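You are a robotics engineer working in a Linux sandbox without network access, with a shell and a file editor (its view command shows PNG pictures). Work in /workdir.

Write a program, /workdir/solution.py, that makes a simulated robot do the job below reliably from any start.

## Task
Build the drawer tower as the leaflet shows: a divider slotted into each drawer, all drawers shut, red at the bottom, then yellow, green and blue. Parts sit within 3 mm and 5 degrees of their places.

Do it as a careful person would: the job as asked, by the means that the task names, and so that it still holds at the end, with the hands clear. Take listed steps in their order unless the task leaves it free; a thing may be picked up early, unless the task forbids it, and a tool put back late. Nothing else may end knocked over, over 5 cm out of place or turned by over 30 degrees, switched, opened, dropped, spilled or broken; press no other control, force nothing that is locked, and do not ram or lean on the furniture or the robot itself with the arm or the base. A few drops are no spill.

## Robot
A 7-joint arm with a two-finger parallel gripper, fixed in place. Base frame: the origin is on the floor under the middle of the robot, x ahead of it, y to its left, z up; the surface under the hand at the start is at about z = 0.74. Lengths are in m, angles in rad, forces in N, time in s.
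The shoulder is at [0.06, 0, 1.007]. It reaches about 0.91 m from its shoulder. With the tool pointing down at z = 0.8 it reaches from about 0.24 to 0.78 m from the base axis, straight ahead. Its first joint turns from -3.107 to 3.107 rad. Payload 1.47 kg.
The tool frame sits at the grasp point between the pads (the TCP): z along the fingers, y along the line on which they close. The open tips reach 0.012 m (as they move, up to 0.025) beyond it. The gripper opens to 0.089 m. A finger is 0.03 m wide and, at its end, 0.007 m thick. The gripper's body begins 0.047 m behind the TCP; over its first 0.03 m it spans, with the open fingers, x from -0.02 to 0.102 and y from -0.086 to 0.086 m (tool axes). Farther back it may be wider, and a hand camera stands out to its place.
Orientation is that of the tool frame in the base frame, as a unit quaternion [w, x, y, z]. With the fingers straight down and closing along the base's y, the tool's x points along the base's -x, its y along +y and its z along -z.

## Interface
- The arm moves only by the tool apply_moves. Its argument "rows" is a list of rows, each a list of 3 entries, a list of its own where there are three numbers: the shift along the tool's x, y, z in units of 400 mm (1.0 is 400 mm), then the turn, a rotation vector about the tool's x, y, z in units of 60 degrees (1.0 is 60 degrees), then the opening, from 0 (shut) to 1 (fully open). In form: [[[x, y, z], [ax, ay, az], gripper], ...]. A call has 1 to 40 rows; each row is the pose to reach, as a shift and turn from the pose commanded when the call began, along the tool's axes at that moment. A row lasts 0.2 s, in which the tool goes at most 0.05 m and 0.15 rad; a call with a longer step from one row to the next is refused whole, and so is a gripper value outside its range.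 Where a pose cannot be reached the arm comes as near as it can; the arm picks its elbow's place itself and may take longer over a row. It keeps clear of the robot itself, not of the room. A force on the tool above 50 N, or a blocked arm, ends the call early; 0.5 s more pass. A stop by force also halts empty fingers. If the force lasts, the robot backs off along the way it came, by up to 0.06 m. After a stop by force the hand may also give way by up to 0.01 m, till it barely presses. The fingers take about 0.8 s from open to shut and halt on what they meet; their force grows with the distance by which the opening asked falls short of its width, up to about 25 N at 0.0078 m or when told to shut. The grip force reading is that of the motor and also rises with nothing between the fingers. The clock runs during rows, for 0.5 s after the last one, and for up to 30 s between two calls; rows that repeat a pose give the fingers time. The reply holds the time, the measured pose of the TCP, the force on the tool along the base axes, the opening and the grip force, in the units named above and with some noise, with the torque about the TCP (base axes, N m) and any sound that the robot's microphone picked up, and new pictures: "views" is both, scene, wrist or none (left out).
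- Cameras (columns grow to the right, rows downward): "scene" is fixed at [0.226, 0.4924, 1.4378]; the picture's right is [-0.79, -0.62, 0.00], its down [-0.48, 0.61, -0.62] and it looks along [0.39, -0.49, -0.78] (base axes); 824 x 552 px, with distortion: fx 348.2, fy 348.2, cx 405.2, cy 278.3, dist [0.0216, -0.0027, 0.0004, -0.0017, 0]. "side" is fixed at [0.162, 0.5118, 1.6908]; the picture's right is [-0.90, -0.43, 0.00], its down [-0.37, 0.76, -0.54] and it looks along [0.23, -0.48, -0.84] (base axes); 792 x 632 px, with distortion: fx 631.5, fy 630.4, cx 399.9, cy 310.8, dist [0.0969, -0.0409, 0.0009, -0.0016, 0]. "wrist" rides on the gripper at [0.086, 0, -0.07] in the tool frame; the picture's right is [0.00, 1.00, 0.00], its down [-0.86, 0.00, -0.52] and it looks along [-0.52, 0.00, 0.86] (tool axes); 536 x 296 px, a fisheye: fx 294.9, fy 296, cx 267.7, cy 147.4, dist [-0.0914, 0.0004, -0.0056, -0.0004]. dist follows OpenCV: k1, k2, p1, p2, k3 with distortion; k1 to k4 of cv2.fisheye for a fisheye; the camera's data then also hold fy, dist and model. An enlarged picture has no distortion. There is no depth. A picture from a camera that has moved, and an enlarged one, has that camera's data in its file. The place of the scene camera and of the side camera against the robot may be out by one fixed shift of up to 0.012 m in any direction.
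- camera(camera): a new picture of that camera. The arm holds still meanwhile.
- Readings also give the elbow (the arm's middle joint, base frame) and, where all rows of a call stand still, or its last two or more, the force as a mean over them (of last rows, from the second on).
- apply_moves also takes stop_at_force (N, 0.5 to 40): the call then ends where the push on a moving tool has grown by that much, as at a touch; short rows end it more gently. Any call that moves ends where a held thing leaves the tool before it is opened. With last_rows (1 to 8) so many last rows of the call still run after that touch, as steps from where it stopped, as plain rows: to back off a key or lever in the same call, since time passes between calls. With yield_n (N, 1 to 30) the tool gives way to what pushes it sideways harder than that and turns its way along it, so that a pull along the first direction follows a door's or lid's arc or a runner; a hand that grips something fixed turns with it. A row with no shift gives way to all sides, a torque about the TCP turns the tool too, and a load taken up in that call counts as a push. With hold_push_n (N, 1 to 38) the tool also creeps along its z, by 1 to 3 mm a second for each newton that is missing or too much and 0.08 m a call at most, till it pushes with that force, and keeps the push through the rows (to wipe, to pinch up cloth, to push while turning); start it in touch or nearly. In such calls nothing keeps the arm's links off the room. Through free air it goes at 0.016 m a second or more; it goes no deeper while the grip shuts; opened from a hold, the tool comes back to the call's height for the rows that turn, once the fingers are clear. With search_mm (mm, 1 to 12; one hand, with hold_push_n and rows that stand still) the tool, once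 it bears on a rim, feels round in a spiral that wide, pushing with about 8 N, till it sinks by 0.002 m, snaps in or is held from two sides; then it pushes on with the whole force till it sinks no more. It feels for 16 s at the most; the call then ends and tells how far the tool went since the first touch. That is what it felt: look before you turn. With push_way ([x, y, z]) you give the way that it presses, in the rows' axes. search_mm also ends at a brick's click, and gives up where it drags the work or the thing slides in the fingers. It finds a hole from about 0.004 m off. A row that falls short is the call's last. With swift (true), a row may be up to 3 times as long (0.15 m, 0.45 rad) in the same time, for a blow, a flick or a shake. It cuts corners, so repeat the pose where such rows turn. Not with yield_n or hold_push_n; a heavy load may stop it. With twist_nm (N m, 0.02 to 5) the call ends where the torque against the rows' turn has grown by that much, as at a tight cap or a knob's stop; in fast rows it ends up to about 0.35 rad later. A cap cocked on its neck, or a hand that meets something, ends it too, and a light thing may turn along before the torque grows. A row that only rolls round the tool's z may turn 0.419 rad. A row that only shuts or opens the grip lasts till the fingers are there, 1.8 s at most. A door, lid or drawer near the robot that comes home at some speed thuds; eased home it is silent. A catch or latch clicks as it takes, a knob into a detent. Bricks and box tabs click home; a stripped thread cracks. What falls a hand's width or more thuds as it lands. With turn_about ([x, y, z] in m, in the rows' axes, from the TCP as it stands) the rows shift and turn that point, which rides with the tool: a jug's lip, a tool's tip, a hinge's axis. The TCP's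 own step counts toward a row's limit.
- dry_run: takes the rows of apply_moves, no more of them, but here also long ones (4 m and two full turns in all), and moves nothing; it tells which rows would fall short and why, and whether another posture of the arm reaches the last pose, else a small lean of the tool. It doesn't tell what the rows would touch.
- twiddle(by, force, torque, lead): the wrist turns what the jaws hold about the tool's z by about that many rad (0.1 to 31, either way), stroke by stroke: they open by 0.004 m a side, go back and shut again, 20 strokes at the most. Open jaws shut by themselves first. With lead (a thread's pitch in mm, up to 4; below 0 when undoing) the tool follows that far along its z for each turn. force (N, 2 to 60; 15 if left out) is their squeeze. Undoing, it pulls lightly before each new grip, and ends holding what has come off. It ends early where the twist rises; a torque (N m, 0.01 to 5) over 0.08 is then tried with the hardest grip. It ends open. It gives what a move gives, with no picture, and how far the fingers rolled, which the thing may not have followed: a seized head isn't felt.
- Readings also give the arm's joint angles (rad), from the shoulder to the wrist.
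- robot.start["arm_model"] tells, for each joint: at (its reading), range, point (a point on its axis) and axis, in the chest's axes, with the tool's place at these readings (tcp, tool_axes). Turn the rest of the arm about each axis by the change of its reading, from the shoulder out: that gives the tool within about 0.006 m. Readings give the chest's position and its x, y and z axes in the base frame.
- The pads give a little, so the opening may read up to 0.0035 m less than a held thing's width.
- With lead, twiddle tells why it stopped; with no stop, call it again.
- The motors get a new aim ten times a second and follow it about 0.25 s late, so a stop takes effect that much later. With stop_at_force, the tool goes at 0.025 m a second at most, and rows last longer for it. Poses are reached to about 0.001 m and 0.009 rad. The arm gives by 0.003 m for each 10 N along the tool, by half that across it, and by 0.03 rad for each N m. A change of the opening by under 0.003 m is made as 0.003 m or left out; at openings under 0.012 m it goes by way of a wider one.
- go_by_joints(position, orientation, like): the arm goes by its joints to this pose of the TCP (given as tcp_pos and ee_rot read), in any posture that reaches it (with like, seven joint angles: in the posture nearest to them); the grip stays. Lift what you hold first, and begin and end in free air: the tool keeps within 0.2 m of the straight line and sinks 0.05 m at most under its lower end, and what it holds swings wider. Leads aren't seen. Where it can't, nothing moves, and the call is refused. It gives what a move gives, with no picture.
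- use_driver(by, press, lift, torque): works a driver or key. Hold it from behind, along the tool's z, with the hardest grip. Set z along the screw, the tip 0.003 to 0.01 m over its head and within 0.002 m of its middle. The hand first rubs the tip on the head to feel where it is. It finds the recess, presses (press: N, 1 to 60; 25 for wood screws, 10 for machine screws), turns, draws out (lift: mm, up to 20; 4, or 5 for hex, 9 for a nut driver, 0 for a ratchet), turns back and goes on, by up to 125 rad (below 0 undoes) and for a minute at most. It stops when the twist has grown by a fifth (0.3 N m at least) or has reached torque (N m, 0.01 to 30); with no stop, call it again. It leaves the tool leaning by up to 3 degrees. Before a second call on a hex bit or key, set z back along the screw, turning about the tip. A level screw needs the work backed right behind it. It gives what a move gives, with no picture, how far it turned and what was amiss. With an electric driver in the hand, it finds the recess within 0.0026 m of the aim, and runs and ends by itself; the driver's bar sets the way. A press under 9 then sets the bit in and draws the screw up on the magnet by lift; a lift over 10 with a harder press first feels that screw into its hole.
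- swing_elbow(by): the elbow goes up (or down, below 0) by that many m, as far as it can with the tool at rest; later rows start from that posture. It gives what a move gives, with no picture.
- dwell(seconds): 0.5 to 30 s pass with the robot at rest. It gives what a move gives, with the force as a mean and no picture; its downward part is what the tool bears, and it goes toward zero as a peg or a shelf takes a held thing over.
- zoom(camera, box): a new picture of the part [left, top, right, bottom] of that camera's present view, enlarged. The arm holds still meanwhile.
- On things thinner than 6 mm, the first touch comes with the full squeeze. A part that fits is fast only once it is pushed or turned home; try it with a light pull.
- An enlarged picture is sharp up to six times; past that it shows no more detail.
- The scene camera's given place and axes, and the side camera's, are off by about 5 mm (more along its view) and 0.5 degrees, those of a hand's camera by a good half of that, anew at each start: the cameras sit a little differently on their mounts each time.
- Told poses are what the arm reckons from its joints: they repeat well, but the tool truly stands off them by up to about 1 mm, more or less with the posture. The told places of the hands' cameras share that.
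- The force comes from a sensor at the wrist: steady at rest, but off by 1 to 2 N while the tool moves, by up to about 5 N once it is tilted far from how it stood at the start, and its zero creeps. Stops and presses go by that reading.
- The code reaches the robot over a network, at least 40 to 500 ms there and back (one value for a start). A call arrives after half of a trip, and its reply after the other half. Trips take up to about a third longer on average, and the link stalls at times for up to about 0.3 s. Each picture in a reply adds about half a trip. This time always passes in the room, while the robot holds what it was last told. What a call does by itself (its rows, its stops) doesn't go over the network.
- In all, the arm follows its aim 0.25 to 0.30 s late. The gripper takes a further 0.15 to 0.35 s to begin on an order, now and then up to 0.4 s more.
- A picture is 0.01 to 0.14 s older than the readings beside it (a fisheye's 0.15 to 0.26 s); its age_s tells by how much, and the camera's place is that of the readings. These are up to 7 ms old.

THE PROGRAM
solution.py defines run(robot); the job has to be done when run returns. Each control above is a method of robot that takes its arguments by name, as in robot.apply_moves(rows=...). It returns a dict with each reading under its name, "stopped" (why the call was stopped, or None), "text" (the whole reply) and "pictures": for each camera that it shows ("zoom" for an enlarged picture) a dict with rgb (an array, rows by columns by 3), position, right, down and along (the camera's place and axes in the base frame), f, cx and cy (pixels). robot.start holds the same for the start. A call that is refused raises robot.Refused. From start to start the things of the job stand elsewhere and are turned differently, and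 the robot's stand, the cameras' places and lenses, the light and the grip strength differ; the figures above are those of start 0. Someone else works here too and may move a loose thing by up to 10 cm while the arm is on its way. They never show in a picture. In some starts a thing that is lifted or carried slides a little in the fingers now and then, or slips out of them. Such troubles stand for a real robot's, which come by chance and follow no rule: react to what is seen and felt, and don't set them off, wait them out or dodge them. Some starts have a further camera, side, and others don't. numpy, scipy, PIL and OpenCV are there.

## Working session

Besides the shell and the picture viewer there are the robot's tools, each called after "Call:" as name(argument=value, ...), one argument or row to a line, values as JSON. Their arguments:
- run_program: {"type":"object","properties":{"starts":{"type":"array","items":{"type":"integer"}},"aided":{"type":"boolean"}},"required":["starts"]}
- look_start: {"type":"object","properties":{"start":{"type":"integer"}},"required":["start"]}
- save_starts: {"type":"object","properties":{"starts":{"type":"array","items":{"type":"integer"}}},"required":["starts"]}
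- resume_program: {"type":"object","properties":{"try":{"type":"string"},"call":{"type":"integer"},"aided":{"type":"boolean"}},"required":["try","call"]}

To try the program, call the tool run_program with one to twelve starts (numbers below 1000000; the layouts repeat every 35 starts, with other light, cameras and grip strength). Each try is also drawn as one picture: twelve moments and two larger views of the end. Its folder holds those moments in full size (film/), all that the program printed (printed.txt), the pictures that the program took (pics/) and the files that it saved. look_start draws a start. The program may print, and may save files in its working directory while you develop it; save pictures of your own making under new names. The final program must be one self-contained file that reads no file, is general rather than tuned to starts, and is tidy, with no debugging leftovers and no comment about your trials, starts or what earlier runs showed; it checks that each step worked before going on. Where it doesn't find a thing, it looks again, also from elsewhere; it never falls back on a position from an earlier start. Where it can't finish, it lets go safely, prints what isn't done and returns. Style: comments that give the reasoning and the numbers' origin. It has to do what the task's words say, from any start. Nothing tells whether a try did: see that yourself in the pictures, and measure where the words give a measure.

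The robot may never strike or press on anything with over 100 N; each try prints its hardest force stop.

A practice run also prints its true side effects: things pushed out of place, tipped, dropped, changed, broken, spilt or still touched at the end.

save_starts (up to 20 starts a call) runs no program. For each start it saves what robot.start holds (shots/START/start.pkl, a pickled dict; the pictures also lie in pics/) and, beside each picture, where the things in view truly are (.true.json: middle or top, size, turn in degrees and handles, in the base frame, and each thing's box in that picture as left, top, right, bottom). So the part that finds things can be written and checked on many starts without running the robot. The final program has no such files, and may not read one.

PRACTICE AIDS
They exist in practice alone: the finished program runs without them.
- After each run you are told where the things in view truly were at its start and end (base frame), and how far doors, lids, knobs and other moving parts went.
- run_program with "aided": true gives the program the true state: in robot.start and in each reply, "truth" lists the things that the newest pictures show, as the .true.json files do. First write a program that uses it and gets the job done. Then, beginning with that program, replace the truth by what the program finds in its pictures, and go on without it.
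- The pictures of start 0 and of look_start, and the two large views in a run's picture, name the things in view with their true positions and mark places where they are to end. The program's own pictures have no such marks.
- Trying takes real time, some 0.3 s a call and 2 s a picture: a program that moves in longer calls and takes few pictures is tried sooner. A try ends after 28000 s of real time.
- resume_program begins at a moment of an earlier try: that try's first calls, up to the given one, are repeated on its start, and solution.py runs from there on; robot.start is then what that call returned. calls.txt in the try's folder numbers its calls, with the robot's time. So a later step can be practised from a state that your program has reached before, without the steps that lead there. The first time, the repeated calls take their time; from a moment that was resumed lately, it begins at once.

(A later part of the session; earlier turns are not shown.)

View /workdir/m1.png

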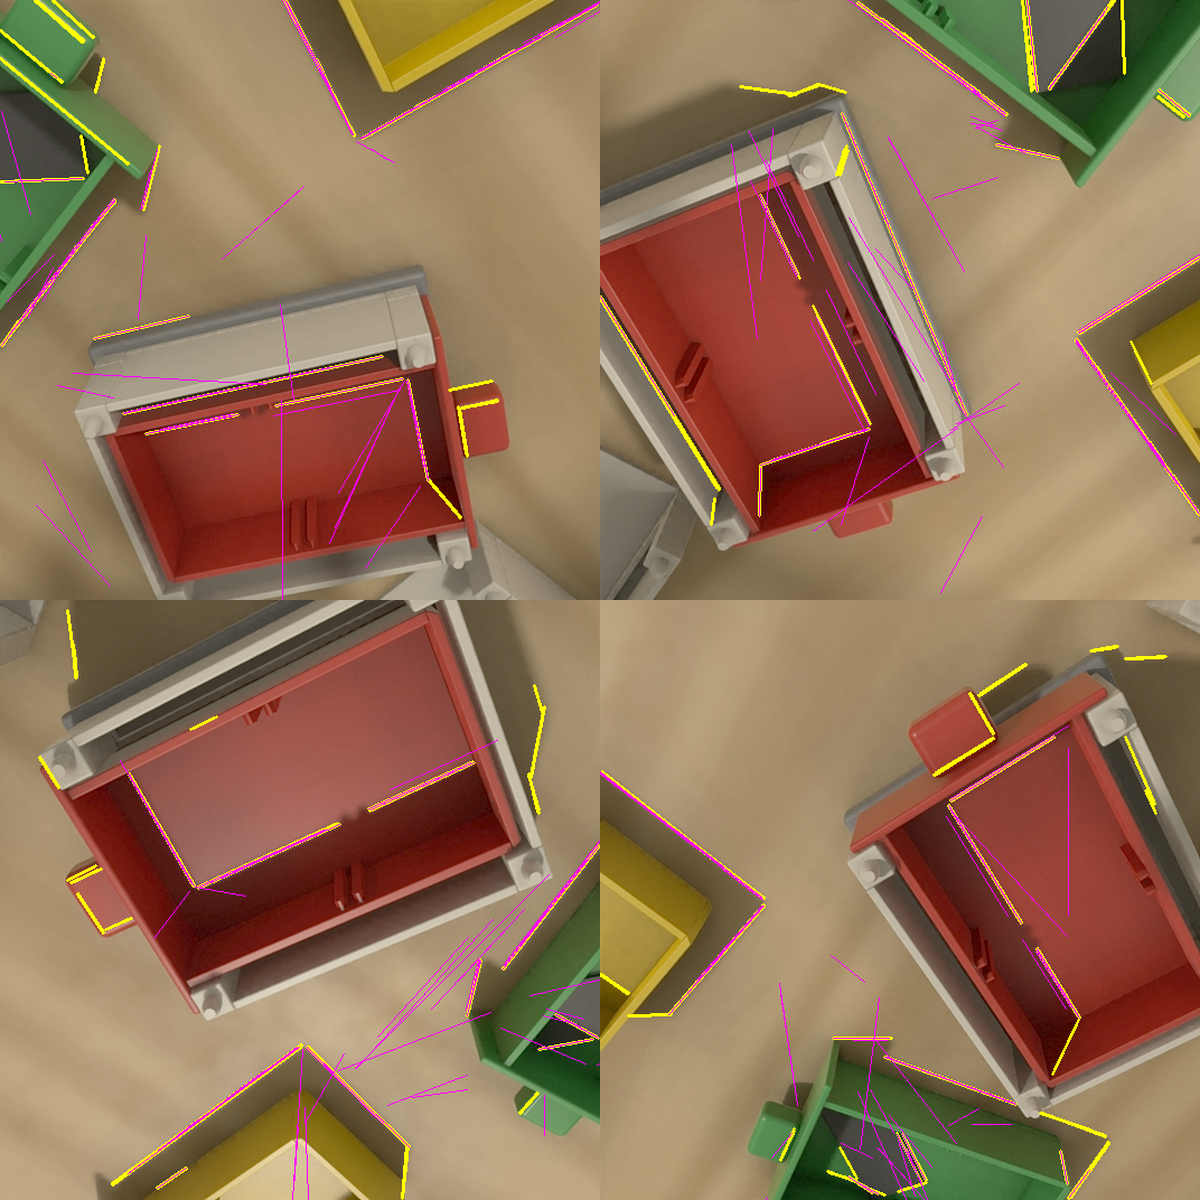

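```bash
cd /workdir; ls; wc -l dev/src/*; cat build.sh; cat scen.sh; cat dev/src/10_geometry.py
```

```text
__pycache__
build.sh
dev
m1.png
m2.png
m3.png
mont.py
pics
runs
scen.sh
shots
sm.sh
solution.py
start0
tab.py
tab2.py
   264 dev/src/10_geometry.py
   396 dev/src/20_vision.py
   164 dev/src/25_fallen.py
   290 dev/src/30_arm.py
   198 dev/src/40_plan.py
   131 dev/src/45_rescue.py
   629 dev/src/50_job.py
  2072 total
#!/bin/bash
cd /workdir; if [ "$1" = final ]; then cat dev/src/*.py > solution.py; else cat dev/src/*.py dev/hook.py > solution.py; fi; python3 -m py_compile solution.py && wc -l solution.py
#!/bin/bash
# ./scen.sh file 'VARS'
cd /workdir; (cat dev/src/*.py dev/hook.py; echo "$2"; cat dev/$1) > solution.py; python3 -m py_compile solution.py
"""Builds the drawer tower: on the foot plate, four times frame, drawer and divider, then the cover.

Every part is modelled as a few boxes. The hand camera finds the parts by matching the edges of
these models, and measures each part again in the fingers. A small planner picks a grip that the
arm can reach both on the table and at the tower. Parts are lowered by touch and checked by sight.
Lengths are in m, save for the tables of dimensions, which are in mm.
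"""
import itertools
from contextlib import suppress
from functools import lru_cache

import cv2
import numpy as np
from scipy import fft
from scipy.spatial.transform import Rotation

MM = 1e-3
TABLE = 0.74                     # height of the table top, as given for the job
UP = np.array([0.0, 0.0, 1.0])
inv = np.linalg.inv
norm = np.linalg.norm


class Trouble(Exception):
    """A step did not work; the text says what was seen or felt."""


# ---------------------------------------------------------------- poses (4 x 4 matrices)

def pose(position=(0, 0, 0), turn=(0, 0, 0)):
    """A pose from a position and a rotation vector or matrix."""
    T = np.eye(4)
    T[:3, :3] = turn if np.ndim(turn) == 2 else Rotation.from_rotvec(turn).as_matrix()
    T[:3, 3] = position
    return T


def flat(x, y, z, yaw):
    return pose((x, y, z), (0, 0, yaw))


def downward(position, yaw, lean=0.0):
    """Fingers down, the camera towards yaw, the tips swung towards the camera's side by lean."""
    return pose(position, (0, 0, yaw)) @ pose(turn=(np.pi, 0, 0)) @ pose(turn=(0, lean, 0))


def raised(T, height):
    return pose((0, 0, height)) @ T


def levelled(T, z):
    """The nearest level pose, at the height z."""
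    return flat(*T[:2, 3], z, yaw_of(T))


def apply(T, points):
    return points @ T[:3, :3].T + T[:3, 3]


def turn_of(T):
    return Rotation.from_matrix(T[:3, :3]).as_rotvec()


def yaw_of(T):
    return np.arctan2(T[1, 0], T[0, 0])


def tilt_of(T):
    return np.arccos(np.clip(T[2, 2], -1, 1))


def unit(vectors):
    return vectors / (norm(vectors, axis=-1, keepdims=True) + 1e-12)


def wrap(angle):
    return (angle + np.pi) % (2 * np.pi) - np.pi


def gap(A, B):
    """Distance and angle between two poses."""
    D = inv(A) @ B
    return norm(D[:3, 3]), norm(turn_of(D))


def twist(v):
    """The pose for a small shift v[:3] and turn v[3:]."""
    return pose(v[:3], v[3:])


# ---------------------------------------------------------------- shapes

def mirror_x(box):
    return [box, [-box[1], -box[0], *box[2:]]]


def mirror_y(box):
    return [box, [*box[:2], -box[3], -box[2], *box[4:]]]


def corners(box):
    return [b for half in mirror_x(box) for b in mirror_y(half)]


class Solid:
    """A union of boxes, each given as x0, x1, y0, y1, z0, z1 in mm."""

    def __init__(self, boxes):
        self.boxes = boxes
        limits = np.array(boxes, float).reshape(-1, 3, 2) * MM
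        self.lo, self.hi = limits[:, :, 0], limits[:, :, 1]
        low, high = self.lo.min(0), self.hi.max(0)
        self.middle, self.size = (low + high) / 2, high - low
        self.radius = norm(self.size) / 2
        self.hull = np.array(list(itertools.product(*zip(low, high))))

    def contains(self, points):
        return ((points[:, None] > self.lo) & (points[:, None] < self.hi)).all(2).any(1)

    def distance(self, points):
        """Distance of each point from the solid; below zero inside it."""
        out = np.maximum(self.lo - points[:, None], points[:, None] - self.hi)
        return (norm(np.maximum(out, 0), axis=2) + np.minimum(out.max(2), 0)).min(1)

    def entry(self, eye, rays):
        """How far along each ray the solid begins, in lengths of that ray; inf where it misses."""
        rays = np.where(np.abs(rays) < 1e-9, 1e-9, rays)[:, None]
        a, b = (self.lo - eye) / rays, (self.hi - eye) / rays
        first, last = np.minimum(a, b).max(2), np.maximum(a, b).min(2)
        return np.where((first < last) & (last > 0), first, np.inf).min(1)

    def skin(self, pitch):
        """Points on the faces of the boxes, at most pitch apart."""
        points = []
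        for lo, hi in zip(self.lo, self.hi):
            axes = [np.linspace(a, b, int(np.ceil((b - a) / pitch)) + 1) for a, b in zip(lo, hi)]
            grid = np.stack(np.meshgrid(*axes), -1).reshape(-1, 3)
            points.append(grid[((grid == lo) | (grid == hi)).any(1)])
        return np.vstack(points)


class Shape(Solid):
    """A part's model: its boxes, points along their edges, and the heights of its rims (mm).

    Pegs are round, so their boxes take up room but give no edges. The body is the box that
    makes its main corners.
    """

    def __init__(self, boxes, rims, pegs=(), body=None, two_way=False, pitch=3 * MM):
        super().__init__([*boxes, *pegs])
        self.body = Solid([body] if body else boxes).hull
        self.rims = np.array(rims) * MM
        self.two_way = two_way               # looks the same after half a turn
        points, ways = [], []
        for lo, hi in zip(self.lo[:len(boxes)], self.hi):
            for axis in range(3):
                count = max(3, int((hi[axis] - lo[axis]) / pitch))
                along = lo[axis] + (np.arange(count) + 0.5) / count * (hi[axis] - lo[axis])
                u, v = (axis + 1) % 3, (axis + 2) % 3
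                for a, b in itertools.product((lo[u], hi[u]), (lo[v], hi[v])):
                    line = np.zeros((count, 3))
                    line[:, axis], line[:, u], line[:, v] = along, a, b
                    points.append(line)
                    ways += [axis] * count
        points, ways, axes = np.vstack(points), np.array(ways), np.eye(3)
        # A true edge has matter in one or three of the four quarters round it; a seam has two.
        filled = sum(self.contains(points + 0.2 * MM * (a * axes[(ways + 1) % 3] + b * axes[(ways + 2) % 3]))
                     .astype(int) for a, b in itertools.product((-1, 1), repeat=2))
        keep = filled % 2 == 1
        self.points, self.ways, self.convex = points[keep], axes[ways[keep]], filled[keep] == 1
        self.surface = self.skin(8 * MM)


# The dimensions were measured on enlarged hand-camera pictures of the parts, to about 0.2 mm.
# Each origin is on the underside; the front is towards -y. A drawer's origin is the point that
# lies over the middle of its frame when it is shut.
PLATE = Shape([[-51, 51, -63, 63, 0, 10.6]], [10.6],                    # up to its bevel; it is 12 thick
              corners([39, 44, 51, 56, 10.6, 19]), two_way=True)
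FRAME = Shape(corners([36.1, 47, 48.1, 59, 0, 40]) + mirror_x([44.1, 47, -48.1, 48.1, 0, 40])
              + [[-36.1, 36.1, 56.1, 59, 0, 40], [-36.1, 36.1, -59, 56.1, 0, 3]]
              + mirror_x([36.1, 38.3, -48.1, 48.1, 0, 6.6]), [40], corners([39, 44, 51, 56, 40, 47]))
DRAWER = Shape(mirror_x([32.4, 35.3, -59, 54.6, 0, 32.8])
               + [[-32.4, 32.4, 51.7, 54.6, 0, 32.8], [-32.4, 32.4, -59, 51.7, 0, 2.8],
                  [-43.6, 43.6, -61.7, -59, 0, 34.8], [-11.7, 11.7, -78.8, -61.7, 10.3, 24.2]]
               + mirror_x([28.8, 32.4, 2.0, 5.1, 2.8, 29.7]) + mirror_x([28.8, 32.4, -4.1, -1.0, 2.8, 29.7]),
               [33.8], body=[-35.3, 35.3, -59, 54.6, 0, 32.8])
DIVIDER = Shape([[-31.6, 31.6, -1.2, 1.2, 0, 28]], [28], two_way=True, pitch=1 * MM)
COVER = Shape([[-47, 47, -59, 59, 0, 11], [-2, 2, -56, 56, 11, 28]]
              + mirror_x([44.3, 47, -59, 59, 11, 18.9]) + mirror_y([-44.3, 44.3, 56.2, 59, 11, 18.9]),
              [18.9, 28], body=[-47, 47, -59, 59, 0, 18.9], two_way=True)
BLOCK_SLOTS = (-54, -18, 18, 54)            # y of the slots in the dividers' block
# The leaflet is an A3 sheet, taken as its four ruled rows; its easel is all the room behind it.
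LEAFLET = Shape([[-210, 210, 0, 0.5, a + 0.5, b - 0.5] for a, b in ((0, 97), (97, 183), (183, 270), (270, 299))],
                [0, 97, 183, 270, 299], pitch=6 * MM)
EASEL = Solid([[-210, 210, 0, 160, -5, 300]])
LEAFLET_LEAN = pose((0, 0, 5 * MM), (-np.radians(30), 0, 0))


def same_poses(shape, T):
    """The poses in which a part looks and fits just as it does at T."""
    poses = [T, T @ flat(0, 0, 0, np.pi)] if shape.two_way else [T]
    return poses + ([U @ pose((0, 0, shape.size[2]), (np.pi, 0, 0)) for U in poses] if shape is DIVIDER else [])


def alike(shape, A, B, distance, angle):
    return any(d < distance and a < angle for d, a in (gap(A, T) for T in same_poses(shape, B)))


@lru_cache(None)
def block_with(slots):
    """The block with dividers in these slots."""
    return Shape([[-42, 42, -72, 72, 0, 12.6]] + [[-31.6, 31.6, y - 1.2, y + 1.2, 12.6, 32] for y in slots],
                 [12.6, 32] if slots else [12.6], two_way=set(slots) == {-y for y in slots})


TIP_BY_OPENING = ([0, 12.7, 26.7, 44, 70.8, 88.8], [24.3, 25, 24.6, 23.4, 18, 12.2])
FULL_OPENING = 0.0888


def tip_reach(opening):
    """How far the tips stand out beyond the TCP; measured by touching the table."""
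    return np.interp(opening / MM, *TIP_BY_OPENING) * MM


@lru_cache(None)
def hand(opening_mm):
    """The gripper in the tool frame, from its given outline and from pictures of it."""
    y, tip = opening_mm / 2, tip_reach(opening_mm * MM) / MM
    link = 57 + 0.36 * opening_mm
    return Solid(mirror_y([-15, 15, y, y + 7.5, tip - 42, tip])              # pads
                 + mirror_y([-8, 8, y + 7, y + 14.5, tip - 42, tip - 8])     # their backs
                 + mirror_y([-14, 14, y, y + 22, -47, tip - 42])             # knuckles
                 + [[-7, 7, -link, link, -90, tip - 55], [-27, 27, -55, 55, -150, -47]])


# The camera with its bracket, the box opposite it, and the flange.
HAND_FITTINGS = Solid([[66, 103, -22, 22, -92, -52], [30, 80, -10, 10, -118, -80],
                       [-55, -27, -18, 18, -112, -70], [-40, 40, -40, 40, -200, -120]])


@lru_cache(None)
def hand_points(opening_mm):
    """Points all over the hand, and the room each needs: little for the fingers, known best."""
    gripper = hand(opening_mm)
    fingers = Solid(gripper.boxes[:4]).skin(8 * MM)
    rest = np.vstack([Solid(gripper.boxes[4:]).skin(18 * MM), HAND_FITTINGS.skin(18 * MM)])
    return np.vstack([fingers, rest]), np.r_[np.full(len(fingers), 2 * MM), np.full(len(rest), 8 * MM)]


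class Thing:
    """A part or a piece of furniture with its pose, as last seen."""

    def __init__(self, name, shape, T):
        self.name, self.shape, self.T = name, shape, T

    @property
    def middle(self):
        return apply(self.T, self.shape.middle)

    @property
    def standing(self):
        """Whether it stands upright on the table itself."""
        return tilt_of(self.T) < 0.035 and self.T[2, 3] < TABLE + 2.5 * MM
```

```bash
cd /workdir; cat dev/src/30_arm.py
```

```text
# ---------------------------------------------------------------- reach, clearance and paths

# The arm's build, read from its arm_model. The wrist joint lies behind and beside the tool's axis.
SHOULDER = np.array([0.06, 0.0, 1.007])
UPPER_ARM, FOREARM, FOREARM_BEND = 0.2977, 0.3512, 0.2225
HAND_LENGTH, WRIST_OFFSET, ARM_RADIUS = 0.247, 0.076, 0.055
SAG = 0.012              # room under a carried part, should it slide down in the fingers


class Posture:
    """How the arm stands, elbow up, with the tool at T. strain is inf where it cannot."""

    def __init__(self, T):
        axis = T[:3, 2]
        knee = T[:3, 3] - HAND_LENGTH * axis
        forearm = (knee - SHOULDER) * [1, 1, 0]
        for _ in range(5):
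            side = forearm - (forearm @ axis) * axis
            side /= norm(side)
            wrist = knee - WRIST_OFFSET * side
            span = wrist - SHOULDER
            stretch, out = norm(span), span * [1, 1, 0] / norm(span[:2])
            slope = np.arcsin(span[2] / stretch) - np.arccos(np.clip(
                (stretch ** 2 + FOREARM ** 2 - UPPER_ARM ** 2) / (2 * stretch * FOREARM), -1, 1))
            forearm = out * np.cos(slope - FOREARM_BEND) + UP * np.sin(slope - FOREARM_BEND)
        elbow = wrist - FOREARM * (out * np.cos(slope) + UP * np.sin(slope))
        self.stretch = stretch
        self.bend = np.arccos(np.clip(forearm @ axis, -1, 1))             # joint 6
        self.roll = np.arctan2(-side @ T[:3, 1], side @ T[:3, 0])         # joint 7
        self.links = np.vstack([np.linspace(T[:3, 3] - 0.18 * axis, knee, 3), np.linspace(wrist, elbow, 8)])
        # Straight is a stretch of 0.649, and joint 7 ends at 3.054. A straight wrist moves wildly,
        # and one that bends upward may flip into a posture that is not modelled here.
        fine = (0.24 < stretch < 0.644 and 0.2 < self.bend < 2.2 and abs(self.roll) < 2.98
                and axis @ np.cross(forearm, np.cross(UP, out)) < 0.05)
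        self.strain = (max(0, stretch - 0.6) * 12 + max(0, 0.5 - self.bend) + max(0, abs(self.roll) - 2.6)
                       if fine else np.inf)


def room_for(points, margins, things):
    """The least distance of any point from any thing, less that point's margin; 0.03 at the most."""
    least = 0.03
    for thing in things:
        local = apply(inv(thing.T), points)
        near = (np.abs(local - thing.shape.middle) - thing.shape.size / 2).max(1) - margins < least
        if near.any():
            least = min(least, (thing.shape.distance(local[near]) - margins[near]).min())
    return least


def clearance(T, opening, things, load=None):
    """Room to spare round the hand, the forearm and a load (a Thing in the tool frame), at T."""
    points, margins = hand_points(int(round(opening / MM)))
    links = Posture(T).links
    points, margins = np.vstack([apply(T, points), links]), np.r_[margins, np.full(len(links), ARM_RADIUS)]
    least = min(room_for(points, margins, things), (points[:, 2] - margins).min() - TABLE)
    if load is not None:
        points = apply(T @ load.T, load.shape.surface)
        points = np.vstack([points, points - SAG * UP])
        least = min(least, room_for(points, np.zeros(len(points)), things), points[:, 2].min() - TABLE)
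    return least


def polar(T):
    """A tool pose as azimuth, radius, height, and its spin, roll and lean against the outward way.

    Moving straight in these keeps a load level and joint 7 away from its end.
    """
    x, y, z = T[:3, 3] - SHOULDER * [1, 1, 0]
    azimuth = np.arctan2(y, x)
    yaw, roll, lean = Rotation.from_matrix(T[:3, :3] * [1, -1, -1]).as_euler('ZXY')
    return np.array([azimuth, np.hypot(x, y), z, wrap(yaw - azimuth), roll, -lean])


def from_polar(azimuth, radius, z, spin=0.0, roll=0.0, lean=0.0):
    turn = Rotation.from_euler('ZXY', [azimuth + spin, roll, -lean]).as_matrix() * [1, -1, -1]
    return pose((SHOULDER[0] + radius * np.cos(azimuth), radius * np.sin(azimuth), z), turn)


def polar_line(a, b, step):
    """Poses from a (left out) to b, at most step apart, and three times step in rad."""
    d = np.abs(b - a)
    count = max(norm([d[0] * max(a[1], b[1]), d[1], d[2]]), norm([abs(b[0] + b[3] - a[0] - a[3]), *d[4:]]) / 3)
    return [from_polar(*c) for c in np.linspace(a, b, int(count / step) + 2)[1:]]


def straight(A, B, step):
    """Poses on the straight line from A (left out) to B."""
    D = inv(A) @ B
    shift, turn = D[:3, 3], turn_of(D)
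    count = int(max(norm(shift), norm(turn) / 3) / step) + 1
    return [A @ pose(shift * k / count, turn * k / count) for k in range(1, count + 1)]


def routes(a, b):
    """Ways from a to b, as corners in polar terms: low ones first, so that nothing can fall far."""
    def at(c, z, radius=np.inf, **_):
        return np.r_[c[0], min(c[1], radius), z, c[3:]]

    low, high = (a, b) if a[2] <= b[2] else (b, a)
    ways = []
    for radius in (np.inf, 0.6, 0.52, 0.44):
        shrink = max(0, max(a[1], b[1]) - radius)
        for share in (1, 0.8, 0.6, 0.4, 0.2, 0):
            for lift in (0, 0.04):
                foot = at(np.r_[low[:2] + share * (high[:2] - low[:2]), high[2:]], low[2] + lift, radius)
                if low[2] + lift <= high[2]:
                    ways.append((shrink + lift + 0.1 * (1 - share),
                                 [at(low, low[2] + lift, radius), foot, at(foot, high[2])]))
        for lift in (0, 0.03, 0.06, 0.1, 0.15, 0.22):
            top = high[2] + lift
            ways.append((0.1 + shrink + lift, [at(low, top, radius), at(high, top, radius)]))
            ways.append((0.12 + shrink + lift, [at(low, top), at(low, top, radius), at(high, top, radius)]))
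    for _, corners_ in sorted(ways, key=lambda way: way[0]):
        way = [low, *corners_, high]
        yield way if low is a else way[::-1]


def find_route(A, B, opening, things, load=None):
    """Poses that take the tool from A to B within reach and clear of things, or None."""
    # Rounded corners and errors of sight ask for 15 mm, unless an end has less room than that.
    need = min(0.015, *(clearance(T, opening, things, load) - 2 * MM for T in (A, B)))

    @lru_cache(None)
    def passable(a, b):
        poses = polar_line(np.array(a), np.array(b), 0.015)[:-1] + [from_polar(*b)]
        return (all(Posture(T).strain < np.inf or min(gap(T, A)[0], gap(T, B)[0]) < 0.02 for T in poses)
                and all(clearance(T, opening, things, load) >= need for T in poses))

    for way in routes(polar(A), polar(B)):
        legs = [(a, b) for a, b in zip(way, way[1:]) if norm(a - b) > 1e-6]
        if all(passable(tuple(a), tuple(b)) for a, b in legs):
            # The arm follows 0.3 s late, so each corner is held for a row lest it be cut.
            lines = [polar_line(a, b, 0.04 if load is None else 0.03) for a, b in legs]
            return [T for line in lines for T in line + line[-1:]] + [B]
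    return None


def stations_round(point, distance, things):
    """Up to four tool poses from which the camera sees a point from different sides."""
    # The camera, at 86 and -70 mm on the tool, has a free view up to 0.8 rad from the fingers' way.
    stations, aside = [], (distance + 0.07) * np.tan(0.42) - 0.086
    for spin in (-2.2, -0.75, 0.75, 2.2):
        # Far out, the hand has to lean to get there.
        poses = (pose(point, (0, 0, polar(pose(point))[0])) @ pose(turn=(0, -lean, 0))
                 @ downward((0, 0, distance), spin) @ pose((aside, 0, 0)) for lean in np.arange(0, 0.9, 0.2))
        stations += itertools.islice((T for T in poses if Posture(T).strain < 0.4
                                      and clearance(T, FULL_OPENING, things) > 0.02), 1)
    return stations


# ---------------------------------------------------------------- the robot

class Arm:
    """The robot's controls, in terms of poses in the base frame."""

    def __init__(self, robot):
        self.robot, self.reading = robot, robot.start
        self.aim = self.tool                 # the pose last commanded, from which rows count
        self.opening = self.width
        self.lens = robot.start['pictures']['wrist']
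        self.mount = inv(self.tool) @ camera_pose(self.lens)
        self.mount_error = np.eye(4)

    @property
    def tool(self):
        w, x, y, z = self.reading['ee_rot']
        return pose(self.reading['tcp_pos'], Rotation.from_quat([x, y, z, w]).as_matrix())

    @property
    def width(self):
        return self.reading['grip_width']

    def call(self, control, **arguments):
        try:
            return getattr(self.robot, control)(**arguments)
        except self.robot.Refused as refusal:
            raise Trouble(f'{control} was refused: {refusal}') from None

    def follow(self, poses, **options):
        """Goes through the poses, a row each. Tells whether it got to the end unstopped."""
        while poses:
            rows = []
            for T in poses[:40]:
                D = inv(self.aim) @ T
                if rows and norm(turn_of(D)) > 2.5:
                    break
                rows.append([(D[:3, 3] / 0.4).tolist(), (turn_of(D) / np.radians(60)).tolist(),
                             min(1.0, self.opening / FULL_OPENING)])
            self.reading = self.call('apply_moves', rows=rows, **options)
            self.aim, poses = poses[len(rows) - 1], poses[len(rows):]
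            if self.reading['stopped']:
                # The measured pose is now the commanded one; its angle reads worse than it was aimed.
                close = gap(self.aim, self.tool)[1] < 0.012
                self.aim = pose(self.tool[:3, 3], self.aim[:3, :3]) if close else self.tool
                return False
        return True

    @property
    def arrived(self):
        distance, angle = gap(self.aim, self.tool)
        return distance < 2.5 * MM and angle < 0.025

    def go(self, poses):
        """A move through free air that ends at rest, ready for a picture."""
        T = poses[-1]
        for _ in range(2):
            if not self.follow(poses + [T]):
                raise Trouble('a move ended early: ' + self.reading['stopped'].split(';')[0])
            # The elbow drifts aside on long moves, which uses up the range of the wrist's joints.
            if abs(self.reading['joint angles'][2]) > 0.55 or not self.arrived:
                self.reading = self.call('swing_elbow', by=0.3)
                if not self.arrived:
                    self.follow([T] * 3)
            if self.arrived:
                # After a stop the aim is known only by a noisy reading; later landings put that right.
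                self.aim = pose((self.tool[:3, 3] - T[:3, 3]) / 3) @ T
                return
            # Either T is out of reach or the aim was misjudged; back in reach, the tool shows the aim.
            self.follow(straight(T, self.tool, 0.04) + [self.tool])
            self.aim = self.tool
            poses = straight(self.aim, T, 0.02)
        raise Trouble('the arm falls short of its aim')

    def line(self, T, step=0.02):
        self.go(straight(self.aim, T, step))

    def rise(self, height):
        """Goes straight up by that much, or as far as the arm reaches."""
        heights = [h for h in np.linspace(height, 0, 7) if Posture(raised(self.aim, h)).strain < np.inf]
        self.line(raised(self.aim, max(heights, default=0)), 0.01)

    def feel(self, T, force):
        """Goes slowly towards T, till a touch of that force. Tells whether it got there."""
        return self.follow(straight(self.aim, T, 0.004), stop_at_force=force)

    def wipe(self, shift, force):
        """Slides the tool by that shift while it presses along its z with that force."""
        self.follow([self.aim] * 3 + straight(self.aim, pose(shift) @ self.aim, 0.002), hold_push_n=force)
        self.aim = pose(self.tool[:3, 3], self.aim[:3, :3])

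    def settle(self, T):
        """Goes to T with care for the angle, which a drawer 130 mm long needs to 3 mrad.

        The arm ignores turns under 9 mrad and lands within about 3, so a poor landing is made
        again from 20 mrad away.
        """
        self.line(T)
        for _ in range(4):
            error = turn_of(self.tool @ inv(T))
            if abs(error[2]) < 0.003 and norm(error) < 0.007:
                return
            self.go([T @ pose(turn=(0, 0, 0.02))] * 2 + [T])

    def grip(self, opening):
        self.opening = opening
        self.follow([self.aim] * 2)

    def unwind(self, T):
        """Goes to T by the joints, into the plain elbow-up posture that the planner assumes."""
        x, y, z, w = Rotation.from_matrix(T[:3, :3]).as_quat()
        posture = Posture(T)
        self.reading = self.call('go_by_joints', position=T[:3, 3].tolist(), orientation=[w, x, y, z],
                                 like=[float(polar(T)[0]), 0, 0, 1.6, 0, float(posture.bend), float(posture.roll)])
        self.aim = self.tool if self.reading['stopped'] else T

    def look(self, points=None):
        """An enlarged picture of those of the points that are in view, or else of the view's middle."""
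        size = np.array(self.lens['rgb'].shape[1::-1], float)
        low, high = size / 2 - 170, size / 2 + 170
        if points is not None:
            camera = self.mount @ self.mount_error
            points = apply(inv(self.tool), points)
            free = hand(int(round(self.width / MM))).entry(camera[:3, 3], points - camera[:3, 3]) > 1
            local = apply(inv(camera), points[free])
            local = local[(np.abs(local[:, :2]) < local[:, 2:] * [1.3, 0.75]).all(1)]
            if len(local) > 8:
                # The enlargement is the square round the box's corners, once they are undistorted.
                slopes = local[:, :2] / local[:, 2:]
                box = np.array(list(itertools.product(*zip(slopes.min(0) - 0.08, slopes.max(0) + 0.08))))
                aside = norm(box, axis=1)[:, None] + 1e-9
                angle = np.arctan(aside)
                uv = self.lens['f'] * angle * (1 + self.lens['dist'][0] * angle ** 2) / aside * box
                sides = uv[[[0, 0], [2, 1]], [0, 1]], uv[[[1, 2], [3, 3]], [0, 1]]
                low, high = size / 2 + np.where(np.abs(sides[0]) < np.abs(sides[1]), *sides)
        low = np.clip(low, 0, size - 20)
        box = np.r_[low, np.clip(high, low + 20, size)]
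        picture = self.call('zoom', camera='wrist', box=box.tolist())['pictures']['zoom']
        return View(picture, self.tool, self.width, self.mount_error)
```

```bash
cd /workdir; cat dev/src/40_plan.py
```

```text
# ---------------------------------------------------------------- grips and plans

STAND_OFF = 0.03         # a carried part stays this far over what is under it, till it is measured
CARRY = 0.047 + STAND_OFF                # the pegs of a loose frame are the highest things on the table
HOVER = 0.07             # height of the fingertips over a part's underside for the look before a pick
NARROW = 0.013           # an opening at which the fingers hide little
FINGER = 15              # half the width of a finger, in mm


class Grip:
    """A way to hold a part: T is the tool's pose in the part's frame, and width what the pads span."""

    def __init__(self, T, width, opening, cost=0.0, final=False):
        self.T, self.width, self.opening, self.cost, self.final = T, width, opening, cost, final

    @property
    def hover(self):
        return raised(self.T, HOVER - apply(self.T, hand_points(int(round(self.opening / MM)))[0])[:, 2].min())


def pinch(spot, yaw, lean, wall, cost, final=True):
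    """A grip on a wall. spot is where the tips are over its middle (mm), with the camera towards yaw.

    wall holds its top, how deep the tips go, how low a corner of theirs may come, its thickness,
    and the opening that leaves room for errors of sight (all mm).
    """
    top, depth, floor, thickness, opening = wall
    z = max(top - depth, floor + FINGER * abs(np.sin(lean)))
    ahead = (top - z) * np.tan(lean) / 2            # centres the patch that the pads press on
    tips = np.array([spot[0] + ahead * np.cos(yaw), spot[1] + ahead * np.sin(yaw), z]) * MM
    return Grip(downward(tips, yaw, lean) @ pose((0, 0, -tip_reach(thickness * MM))), thickness * MM, opening * MM,
                cost + lean ** 2 * (1.5 if lean < 0 else 1), final)


def knob_grip(lean, facing):
    """The knob is 17 mm long, so the fingers stay just 2 mm off the drawer's front (y = -61.7)."""
    inward = lean * facing
    z = max(7.5, 3 + FINGER * abs(np.sin(lean)))
    edge = max(FINGER * np.cos(lean), FINGER / np.cos(lean) - (35 - z) * np.tan(inward))
    y = -63.7 - edge - (24.5 - z) * np.tan(inward) / 2
    # With the camera over the drawer, both its ends and all four posts of the frame are in view.
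    return pinch((0, y), facing * np.pi / 2, lean, (24.5, 17, 3, 23.8, 38), 0 if facing > 0 else 0.6)


def pinches(xs, ys, yaw, wall, cost, final=True, most_lean=0.9):
    """Grips at each of these spots on walls that run towards yaw, either way round and at any lean."""
    leans = [lean for lean in 0.15 * np.arange(-6, 7) if abs(lean) < most_lean + 0.01]
    return [pinch((x, y), yaw + turn, lean, wall, cost, final)
            for x, y, turn, lean in itertools.product(xs, ys, (0, np.pi), leans)]


@lru_cache(None)
def grips(shape):
    """All the grips of a part. Those that are not final serve only to move it about on the table.

    The ones off the middle are for parts at the edge of the arm's reach.
    """
    along = np.pi / 2
    if shape is FRAME:
        wall, sides = (40, 22, 7, 2.8, 18), (-45.6, 45.6)
        return (pinches(sides, [0], along, wall, 0) + pinches([0], [57.6], 0, wall, 0.1)
                + pinches(sides, (-24, 24), along, wall, 0.3, False))
    if shape is DRAWER:
        wall = (33, 20, 6, 2.9, 18)
        return ([knob_grip(0.15 * k * facing, facing) for facing in (1, -1) for k in range(-2, 5)]
                + pinches((-33.85, 33.85), (-31, 28), along, wall, 0, False) + pinches([0], [53.1], 0, wall, 0.2, False))
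    if shape is COVER:
        fin, rim = (28, 15, 12.5, 3.9, 18), (19, 7, 12, 2.7, 16)
        return (pinches([0], [0], along, fin, 0) + pinches([0], (-33, 33), along, fin, 0.3, False)
                + pinches((-23, 23), (-57.65, 57.65), 0, rim, 0.5, False))
    return pinches([0], [0], 0, (28, 14, 11, 2.4, 13), 0, most_lean=0.6)


def stops(part_T, grip, rise):
    """The tool's poses with the part at part_T: down, half way up, and up."""
    return [part_T @ raised(grip.T, share * rise) for share in (0, 0.5, 1)]


def strain_of(poses):
    return max(Posture(T).strain for T in (poses[0], poses[-1]))


def roomy(poses, opening, things):
    return all(clearance(T, opening, things) > -0.1 * MM for T in poses)


def cheapest(options, check):
    """The first of the (cost, option) pairs, by cost, that passes a costly check."""
    for cost, option in sorted((pair for pair in options if pair[0] < np.inf), key=lambda pair: pair[0]):
        if check(*option):
            return cost, option
    return np.inf, None


class Goal:
    """Where a part belongs: on which base, and at which poses it is lowered into that."""

    def __init__(self, name, base):
        self.name, self.base, self.out = name, base, 0
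        # The offset of its place from the base's origin; how far above that the base begins
        # (pegs, posts or walls); and by how much it may miss in x and y and still go in.
        if name == 'divider':
            self.shape, offset, mouth, play = DIVIDER, (0, 0.6, 3), 30, (0.8, 1.2)
        elif name.endswith('drawer'):
            # Lowered 10 mm out, a drawer has to pass between the two front posts only.
            self.shape, offset, mouth, play, self.out = DRAWER, (0, 0, 3), 37, (0.7, 0), 10 * MM
        else:
            self.shape = FRAME if name == 'frame' else COVER
            offset, mouth, play = (0, 0, 12 if base.shape is PLATE else 40), 7, (1.3, 1.3)
        self.offset, self.mouth, self.play = pose(np.array(offset) * MM), mouth * MM, np.array(play) * MM
        self.rise = self.mouth + STAND_OFF

    @property
    def home(self):
        return self.base.T @ self.offset

    @property
    def seats(self):
        T = self.home @ pose((0, -self.out, 0))
        return [T, T @ flat(0, 0, 0, np.pi)] if self.shape.two_way else [T]

    def met_by(self, T):
        """Whether a part at T is in its place; sight may be a millimetre out on the 3 mm asked for."""
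        return alike(self.shape, self.home, T, 2.4 * MM, 0.05)

    def options(self):
        """The cost of each way to hold the part at the tower, with its grip and seat."""
        return [(grip.cost + strain_of(stops(seat, grip, self.rise)), (grip, seat))
                for grip in grips(self.shape) if grip.final for seat in self.seats]

    def best(self, things):
        return cheapest(self.options(), lambda grip, seat: roomy(stops(seat, grip, self.rise), grip.opening, things))


def plan_direct(T, goal, things):
    """The best way to take a part from T to its goal in one go: cost, (grip, seat)."""
    options = [(cost + strain_of(stops(T, grip, CARRY)) + 0.02 * abs(polar(T @ grip.T)[3] - polar(seat @ grip.T)[3]),
                (grip, seat)) for cost, (grip, seat) in goal.options()]
    return cheapest(options, lambda grip, seat: roomy(
        stops(T, grip, CARRY) + stops(seat, grip, goal.rise), grip.opening, things))


def usable_grips(part, things):
    """The grips by which a part can be lifted from where it is, as (cost, grip), the best first."""
    options = sorted(((grip.cost + strain_of(stops(part.T, grip, CARRY)), grip) for grip in grips(part.shape)),
                     key=lambda pair: pair[0])
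    return ((cost, grip) for cost, grip in options
            if cost < np.inf and roomy(stops(part.T, grip, CARRY), grip.opening, things))


def ground_under(things):
    """A polygon that is surely table: it spans the inner halves of the parts that stand there."""
    points = np.vstack([apply(thing.T, (thing.shape.hull + thing.shape.middle) / 2) for thing in things])
    return cv2.convexHull(np.float32(points[:, :2]))[:, 0]


def parking_places(shape, ground, things, room=0.015):
    """Poses for a part, upright on the ground (a polygon known to be table), that look free of things."""
    low, high = ground.min(0), ground.max(0)
    for x, y in itertools.product(np.arange(low[0], high[0], 0.025), np.arange(low[1], high[1], 0.025)):
        middle = np.array([[x, y, TABLE + 5 * MM]])
        if (cv2.pointPolygonTest(ground, (float(x), float(y)), False) >= 0
                and 0.3 < norm(middle[0, :2] - SHOULDER[:2]) < 0.72
                and room_for(middle, np.full(1, shape.size[:2].min() / 2 + room), things) > 0):
            for yaw in np.arange(0, 2 * np.pi, np.pi / 6):
                yield flat(x, y, TABLE, yaw) @ pose(-shape.middle * [1, 1, 0])


def can_park(shape, grip, place, things, room):
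    poses, points = stops(place, grip, CARRY), apply(place, shape.surface)
    return (room_for(points, np.zeros(len(points)), things) > room
            and strain_of(poses) < np.inf and roomy(poses, grip.opening, things))


def plan_parking(part, holds, things, keep_out, ground, goal=None):
    """A free place for a part, and one of the holds (cost, grip) that gets it there: cost, (grip, place).

    With a goal, the part has to be easy to take on from there.
    """
    if goal is not None:
        least, way = goal.best(things)
        if way is None:
            return np.inf, None
    options = []
    for place in parking_places(part.shape, ground, things + keep_out):
        distance, angle = gap(part.T, place)
        cost = distance + 0.05 * angle + (0 if goal is None else Posture(place @ way[0].T).strain)
        options += [(cost + own + Posture(place @ grip.T).strain, (grip, place))
                    for own, grip in holds if cost < np.inf]

    def works(grip, place):
        points = apply(place, part.shape.surface)
        return (room_for(points, np.zeros(len(points)), keep_out) > 0.015
                and can_park(part.shape, grip, place, things, 0.015)
                and (goal is None or plan_direct(place, goal, things)[0] < least + 0.4))

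    return cheapest(options, works)
```

```bash
cd /workdir; cat dev/src/45_rescue.py
```

```text
# ---------------------------------------------------------------- plans for a fallen divider

# A divider on its face, in a frame that lies on the table under its middle, x towards its lower edge.
LYING = pose((14 * MM, 0, 1.2 * MM), np.array([[0, 0, -1], [-1, 0, 0], [0, 1, 0]]))

# To stand it up, the fingers take its ends with their lowest corners, 7 mm from its upper edge, and
# swing over by a quarter turn. They lean by 1 rad at first, so that the camera stays off the table
# at the end; their other corners are then 5 mm over it.
END_GRIP = Grip(inv(LYING) @ downward((-7 * MM, 0, 0), 0, 1.0) @ pose((FINGER * MM, 0, -tip_reach(63.2 * MM))),
                63.2 * MM, 70 * MM)


def end_grip_cost(lying, things):
    """The strain of taking a divider that lies at that pose by its ends; inf if there is no way."""
    poses = [raised(lying @ LYING @ END_GRIP.T, height) for height in (4 * MM, 0.03, CARRY)]
    strain = strain_of(poses)
    return strain if strain < np.inf and roomy(poses, END_GRIP.opening, things) else np.inf


def lying_poses(T):
    """The two poses on the table, one for each long edge, that a divider at T is nearest to."""
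    yaw, middle = yaw_of(T) + np.pi / 2, apply(T, DIVIDER.middle)
    return [flat(*middle[:2], TABLE, yaw + turn) for turn in (0, np.pi)]


def things_near(point, things):
    return [thing for thing in things if norm(thing.middle - point) < thing.shape.radius + 0.3]


def snatches(T, things, play, squeeze=0.0):
    """Ways to seize a divider that lies anyhow at T, as (cost, grip), with the fingers about upright.

    The pads close along one of its axes that is nearly level, and go as deep as there is room.
    play is their gap on either side of it, and squeeze what may be taken off their usual margin.
    """
    middle = apply(T, DIVIDER.middle)
    things = things_near(middle, things)
    for axis in [axis for axis in range(3) if abs(T[2, axis]) < 0.42]:
        sides = apply(T, DIVIDER.points[np.abs(DIVIDER.points - DIVIDER.middle)[:, axis] > 0.499 * DIVIDER.size[axis]])
        for turn, aside, lean, roll in itertools.product((-1, 1), (0, 12, -12, 24, -24), (0, 0.35), (0, 0.15, -0.15)):
            yaw = np.arctan2(T[1, axis], T[0, axis]) + turn * np.pi / 2
            tips = downward(middle, yaw, lean) @ pose((aside * MM, 0, 0), (roll, 0, 0))
            local = apply(inv(tips), sides)
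            local = local[np.abs(local[:, 0]) < FINGER * MM]
            if len(local) < 20 or Posture(tips).strain == np.inf:
                continue
            width = np.ptp(local[:, 1])
            opening, centre = max(width + 2 * play, NARROW), local[:, 1].min() + width / 2
            for depth in np.arange(8, -12, -1.0) * MM + local[:, 2].mean():
                # The tips may come right down to what it lies on; the last 3 mm are felt.
                covered = local[local[:, 2] < depth + 3 * MM, 1] - centre
                share = min(np.count_nonzero(covered > 0), np.count_nonzero(covered < 0))
                if share < 20:
                    break
                tool = tips @ pose((0, centre, depth - tip_reach(opening)))
                if (all(clearance(raised(tool, height), opening, things) > -squeeze for height in (0, 0.02, CARRY))
                        and clearance(raised(tool, 2 * MM), width, things) > -1.5 * MM):
                    cost = (Posture(tool).strain + lean + 2 * abs(roll) + abs(aside) / 50 + abs(T[2, axis])
                            + 12 / share + 3 * width)
                    yield cost, Grip(inv(T) @ raised(tool, squeeze - 3 * MM), width, opening)
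                    break


def room_to_seize(middle, yaw, things):
    """The room round upright fingers that span a divider on its face, by its width or by its length."""
    rooms = []
    for turn, span in ((0, 32), (np.pi / 2, 67)):
        points, margins = hand_points(span)
        tool = downward(middle + (tip_reach(span * MM) + 6 * MM) * UP, yaw + turn)
        rooms.append(room_for(apply(tool, points), margins, things))
    return min(max(rooms), 3 * MM)


def slides(T, things):
    """The level shifts that would give the fingers more room at a divider, the best first."""
    # Its middle plane, less a millimetre at each end, so that it may graze the walls of a drawer.
    sheet = apply(T, Solid([[-30.6, 30.6, 0, 0, 0.5, 27.5]]).skin(2.5 * MM))
    middle, yaw = apply(T, DIVIDER.middle), yaw_of(T)
    things = things_near(middle, things)
    middle[2] = apply(T, DIVIDER.hull)[:, 2].min() + 1.2 * MM

    def free(shift):
        return room_for(sheet + shift, np.zeros(len(sheet)), things)

    options, least = [], min(0, free(np.zeros(3))) - 1e-6
    enough = room_to_seize(middle, yaw, things) + 1.5 * MM if tilt_of(T) > 1.4 and abs(T[2, 0]) < 0.1 else -np.inf
    for angle in yaw + np.arange(0, 2 * np.pi, np.pi / 8):
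        way = np.array([np.cos(angle), np.sin(angle), 0])
        for length in itertools.takewhile(lambda d: free((d + MM) * way) > least, np.arange(2, 50, 1.5) * MM):
            room = room_to_seize(middle + length * way, yaw, things)
            if room > enough:
                options.append((0.05 * length - room, length * way))
    return [shift for _, shift in sorted(options, key=lambda pair: pair[0])]


def plan_drag(T, things):
    """Where shut fingertips can press on a divider, and by how much they are to slide it; or None."""
    points, middle = apply(T, DIVIDER.skin(2 * MM)), apply(T, DIVIDER.middle)
    options = []
    for turn, along, across in itertools.product(range(4), (0, 12, -12, 24, -24, 36, -36), (0, 7, -7, 14, -14)):
        tips = downward(middle, yaw_of(T)) @ pose((along * MM, across * MM, 0), (0, 0, turn * np.pi / 2))
        under = (np.abs(apply(inv(tips), points)[:, :2]) < [13 * MM, 5.5 * MM]).all(1)
        if under.sum() > 8:
            tool = raised(tips, points[under, 2].max() - middle[2] + tip_reach(0))
            options.append((Posture(tool).strain + np.hypot(along, across) / 30, tool))
    tools = [tool for cost, tool in sorted(options, key=lambda pair: pair[0])
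             if cost < np.inf and roomy([tool, raised(tool, 0.02), raised(tool, CARRY)], 0, things)]
    for shift, tool in itertools.product(slides(T, things)[:12], tools):
        end = pose(shift) @ tool
        if strain_of([end]) < np.inf and roomy(straight(tool, end, 0.008), 0, things):
            return tool, shift
    return None


def plan_laying(T, grip, things, ground):
    """Where to let go of a divider, seized at T, so that it can be stood up: the tool's pose."""
    own, options = lying_poses(T)[0], []
    for place in parking_places(DIVIDER, ground, things, 0.035):
        tool = place @ inv(own) @ T @ grip.T
        options.append((gap(own, place)[0] + Posture(tool).strain + 2 * Posture(place @ LYING @ END_GRIP.T).strain,
                        (place, tool)))
    # It will not land just there, so the neighbouring poses should do as well.
    for spread in (1, 0.5, 0):
        near = [flat(*spread * np.array([12 * x, 8 * y, 0, 120 * x * y]) * MM) for x in (1, -1) for y in (1, -1)]
        way = cheapest(options, lambda place, tool: all(end_grip_cost(place @ T, things) < 0.6 for T in near)
                       and roomy([raised(tool, 4 * MM)], grip.opening, things))[1]
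        if way:
            return way[1]
    return None
```

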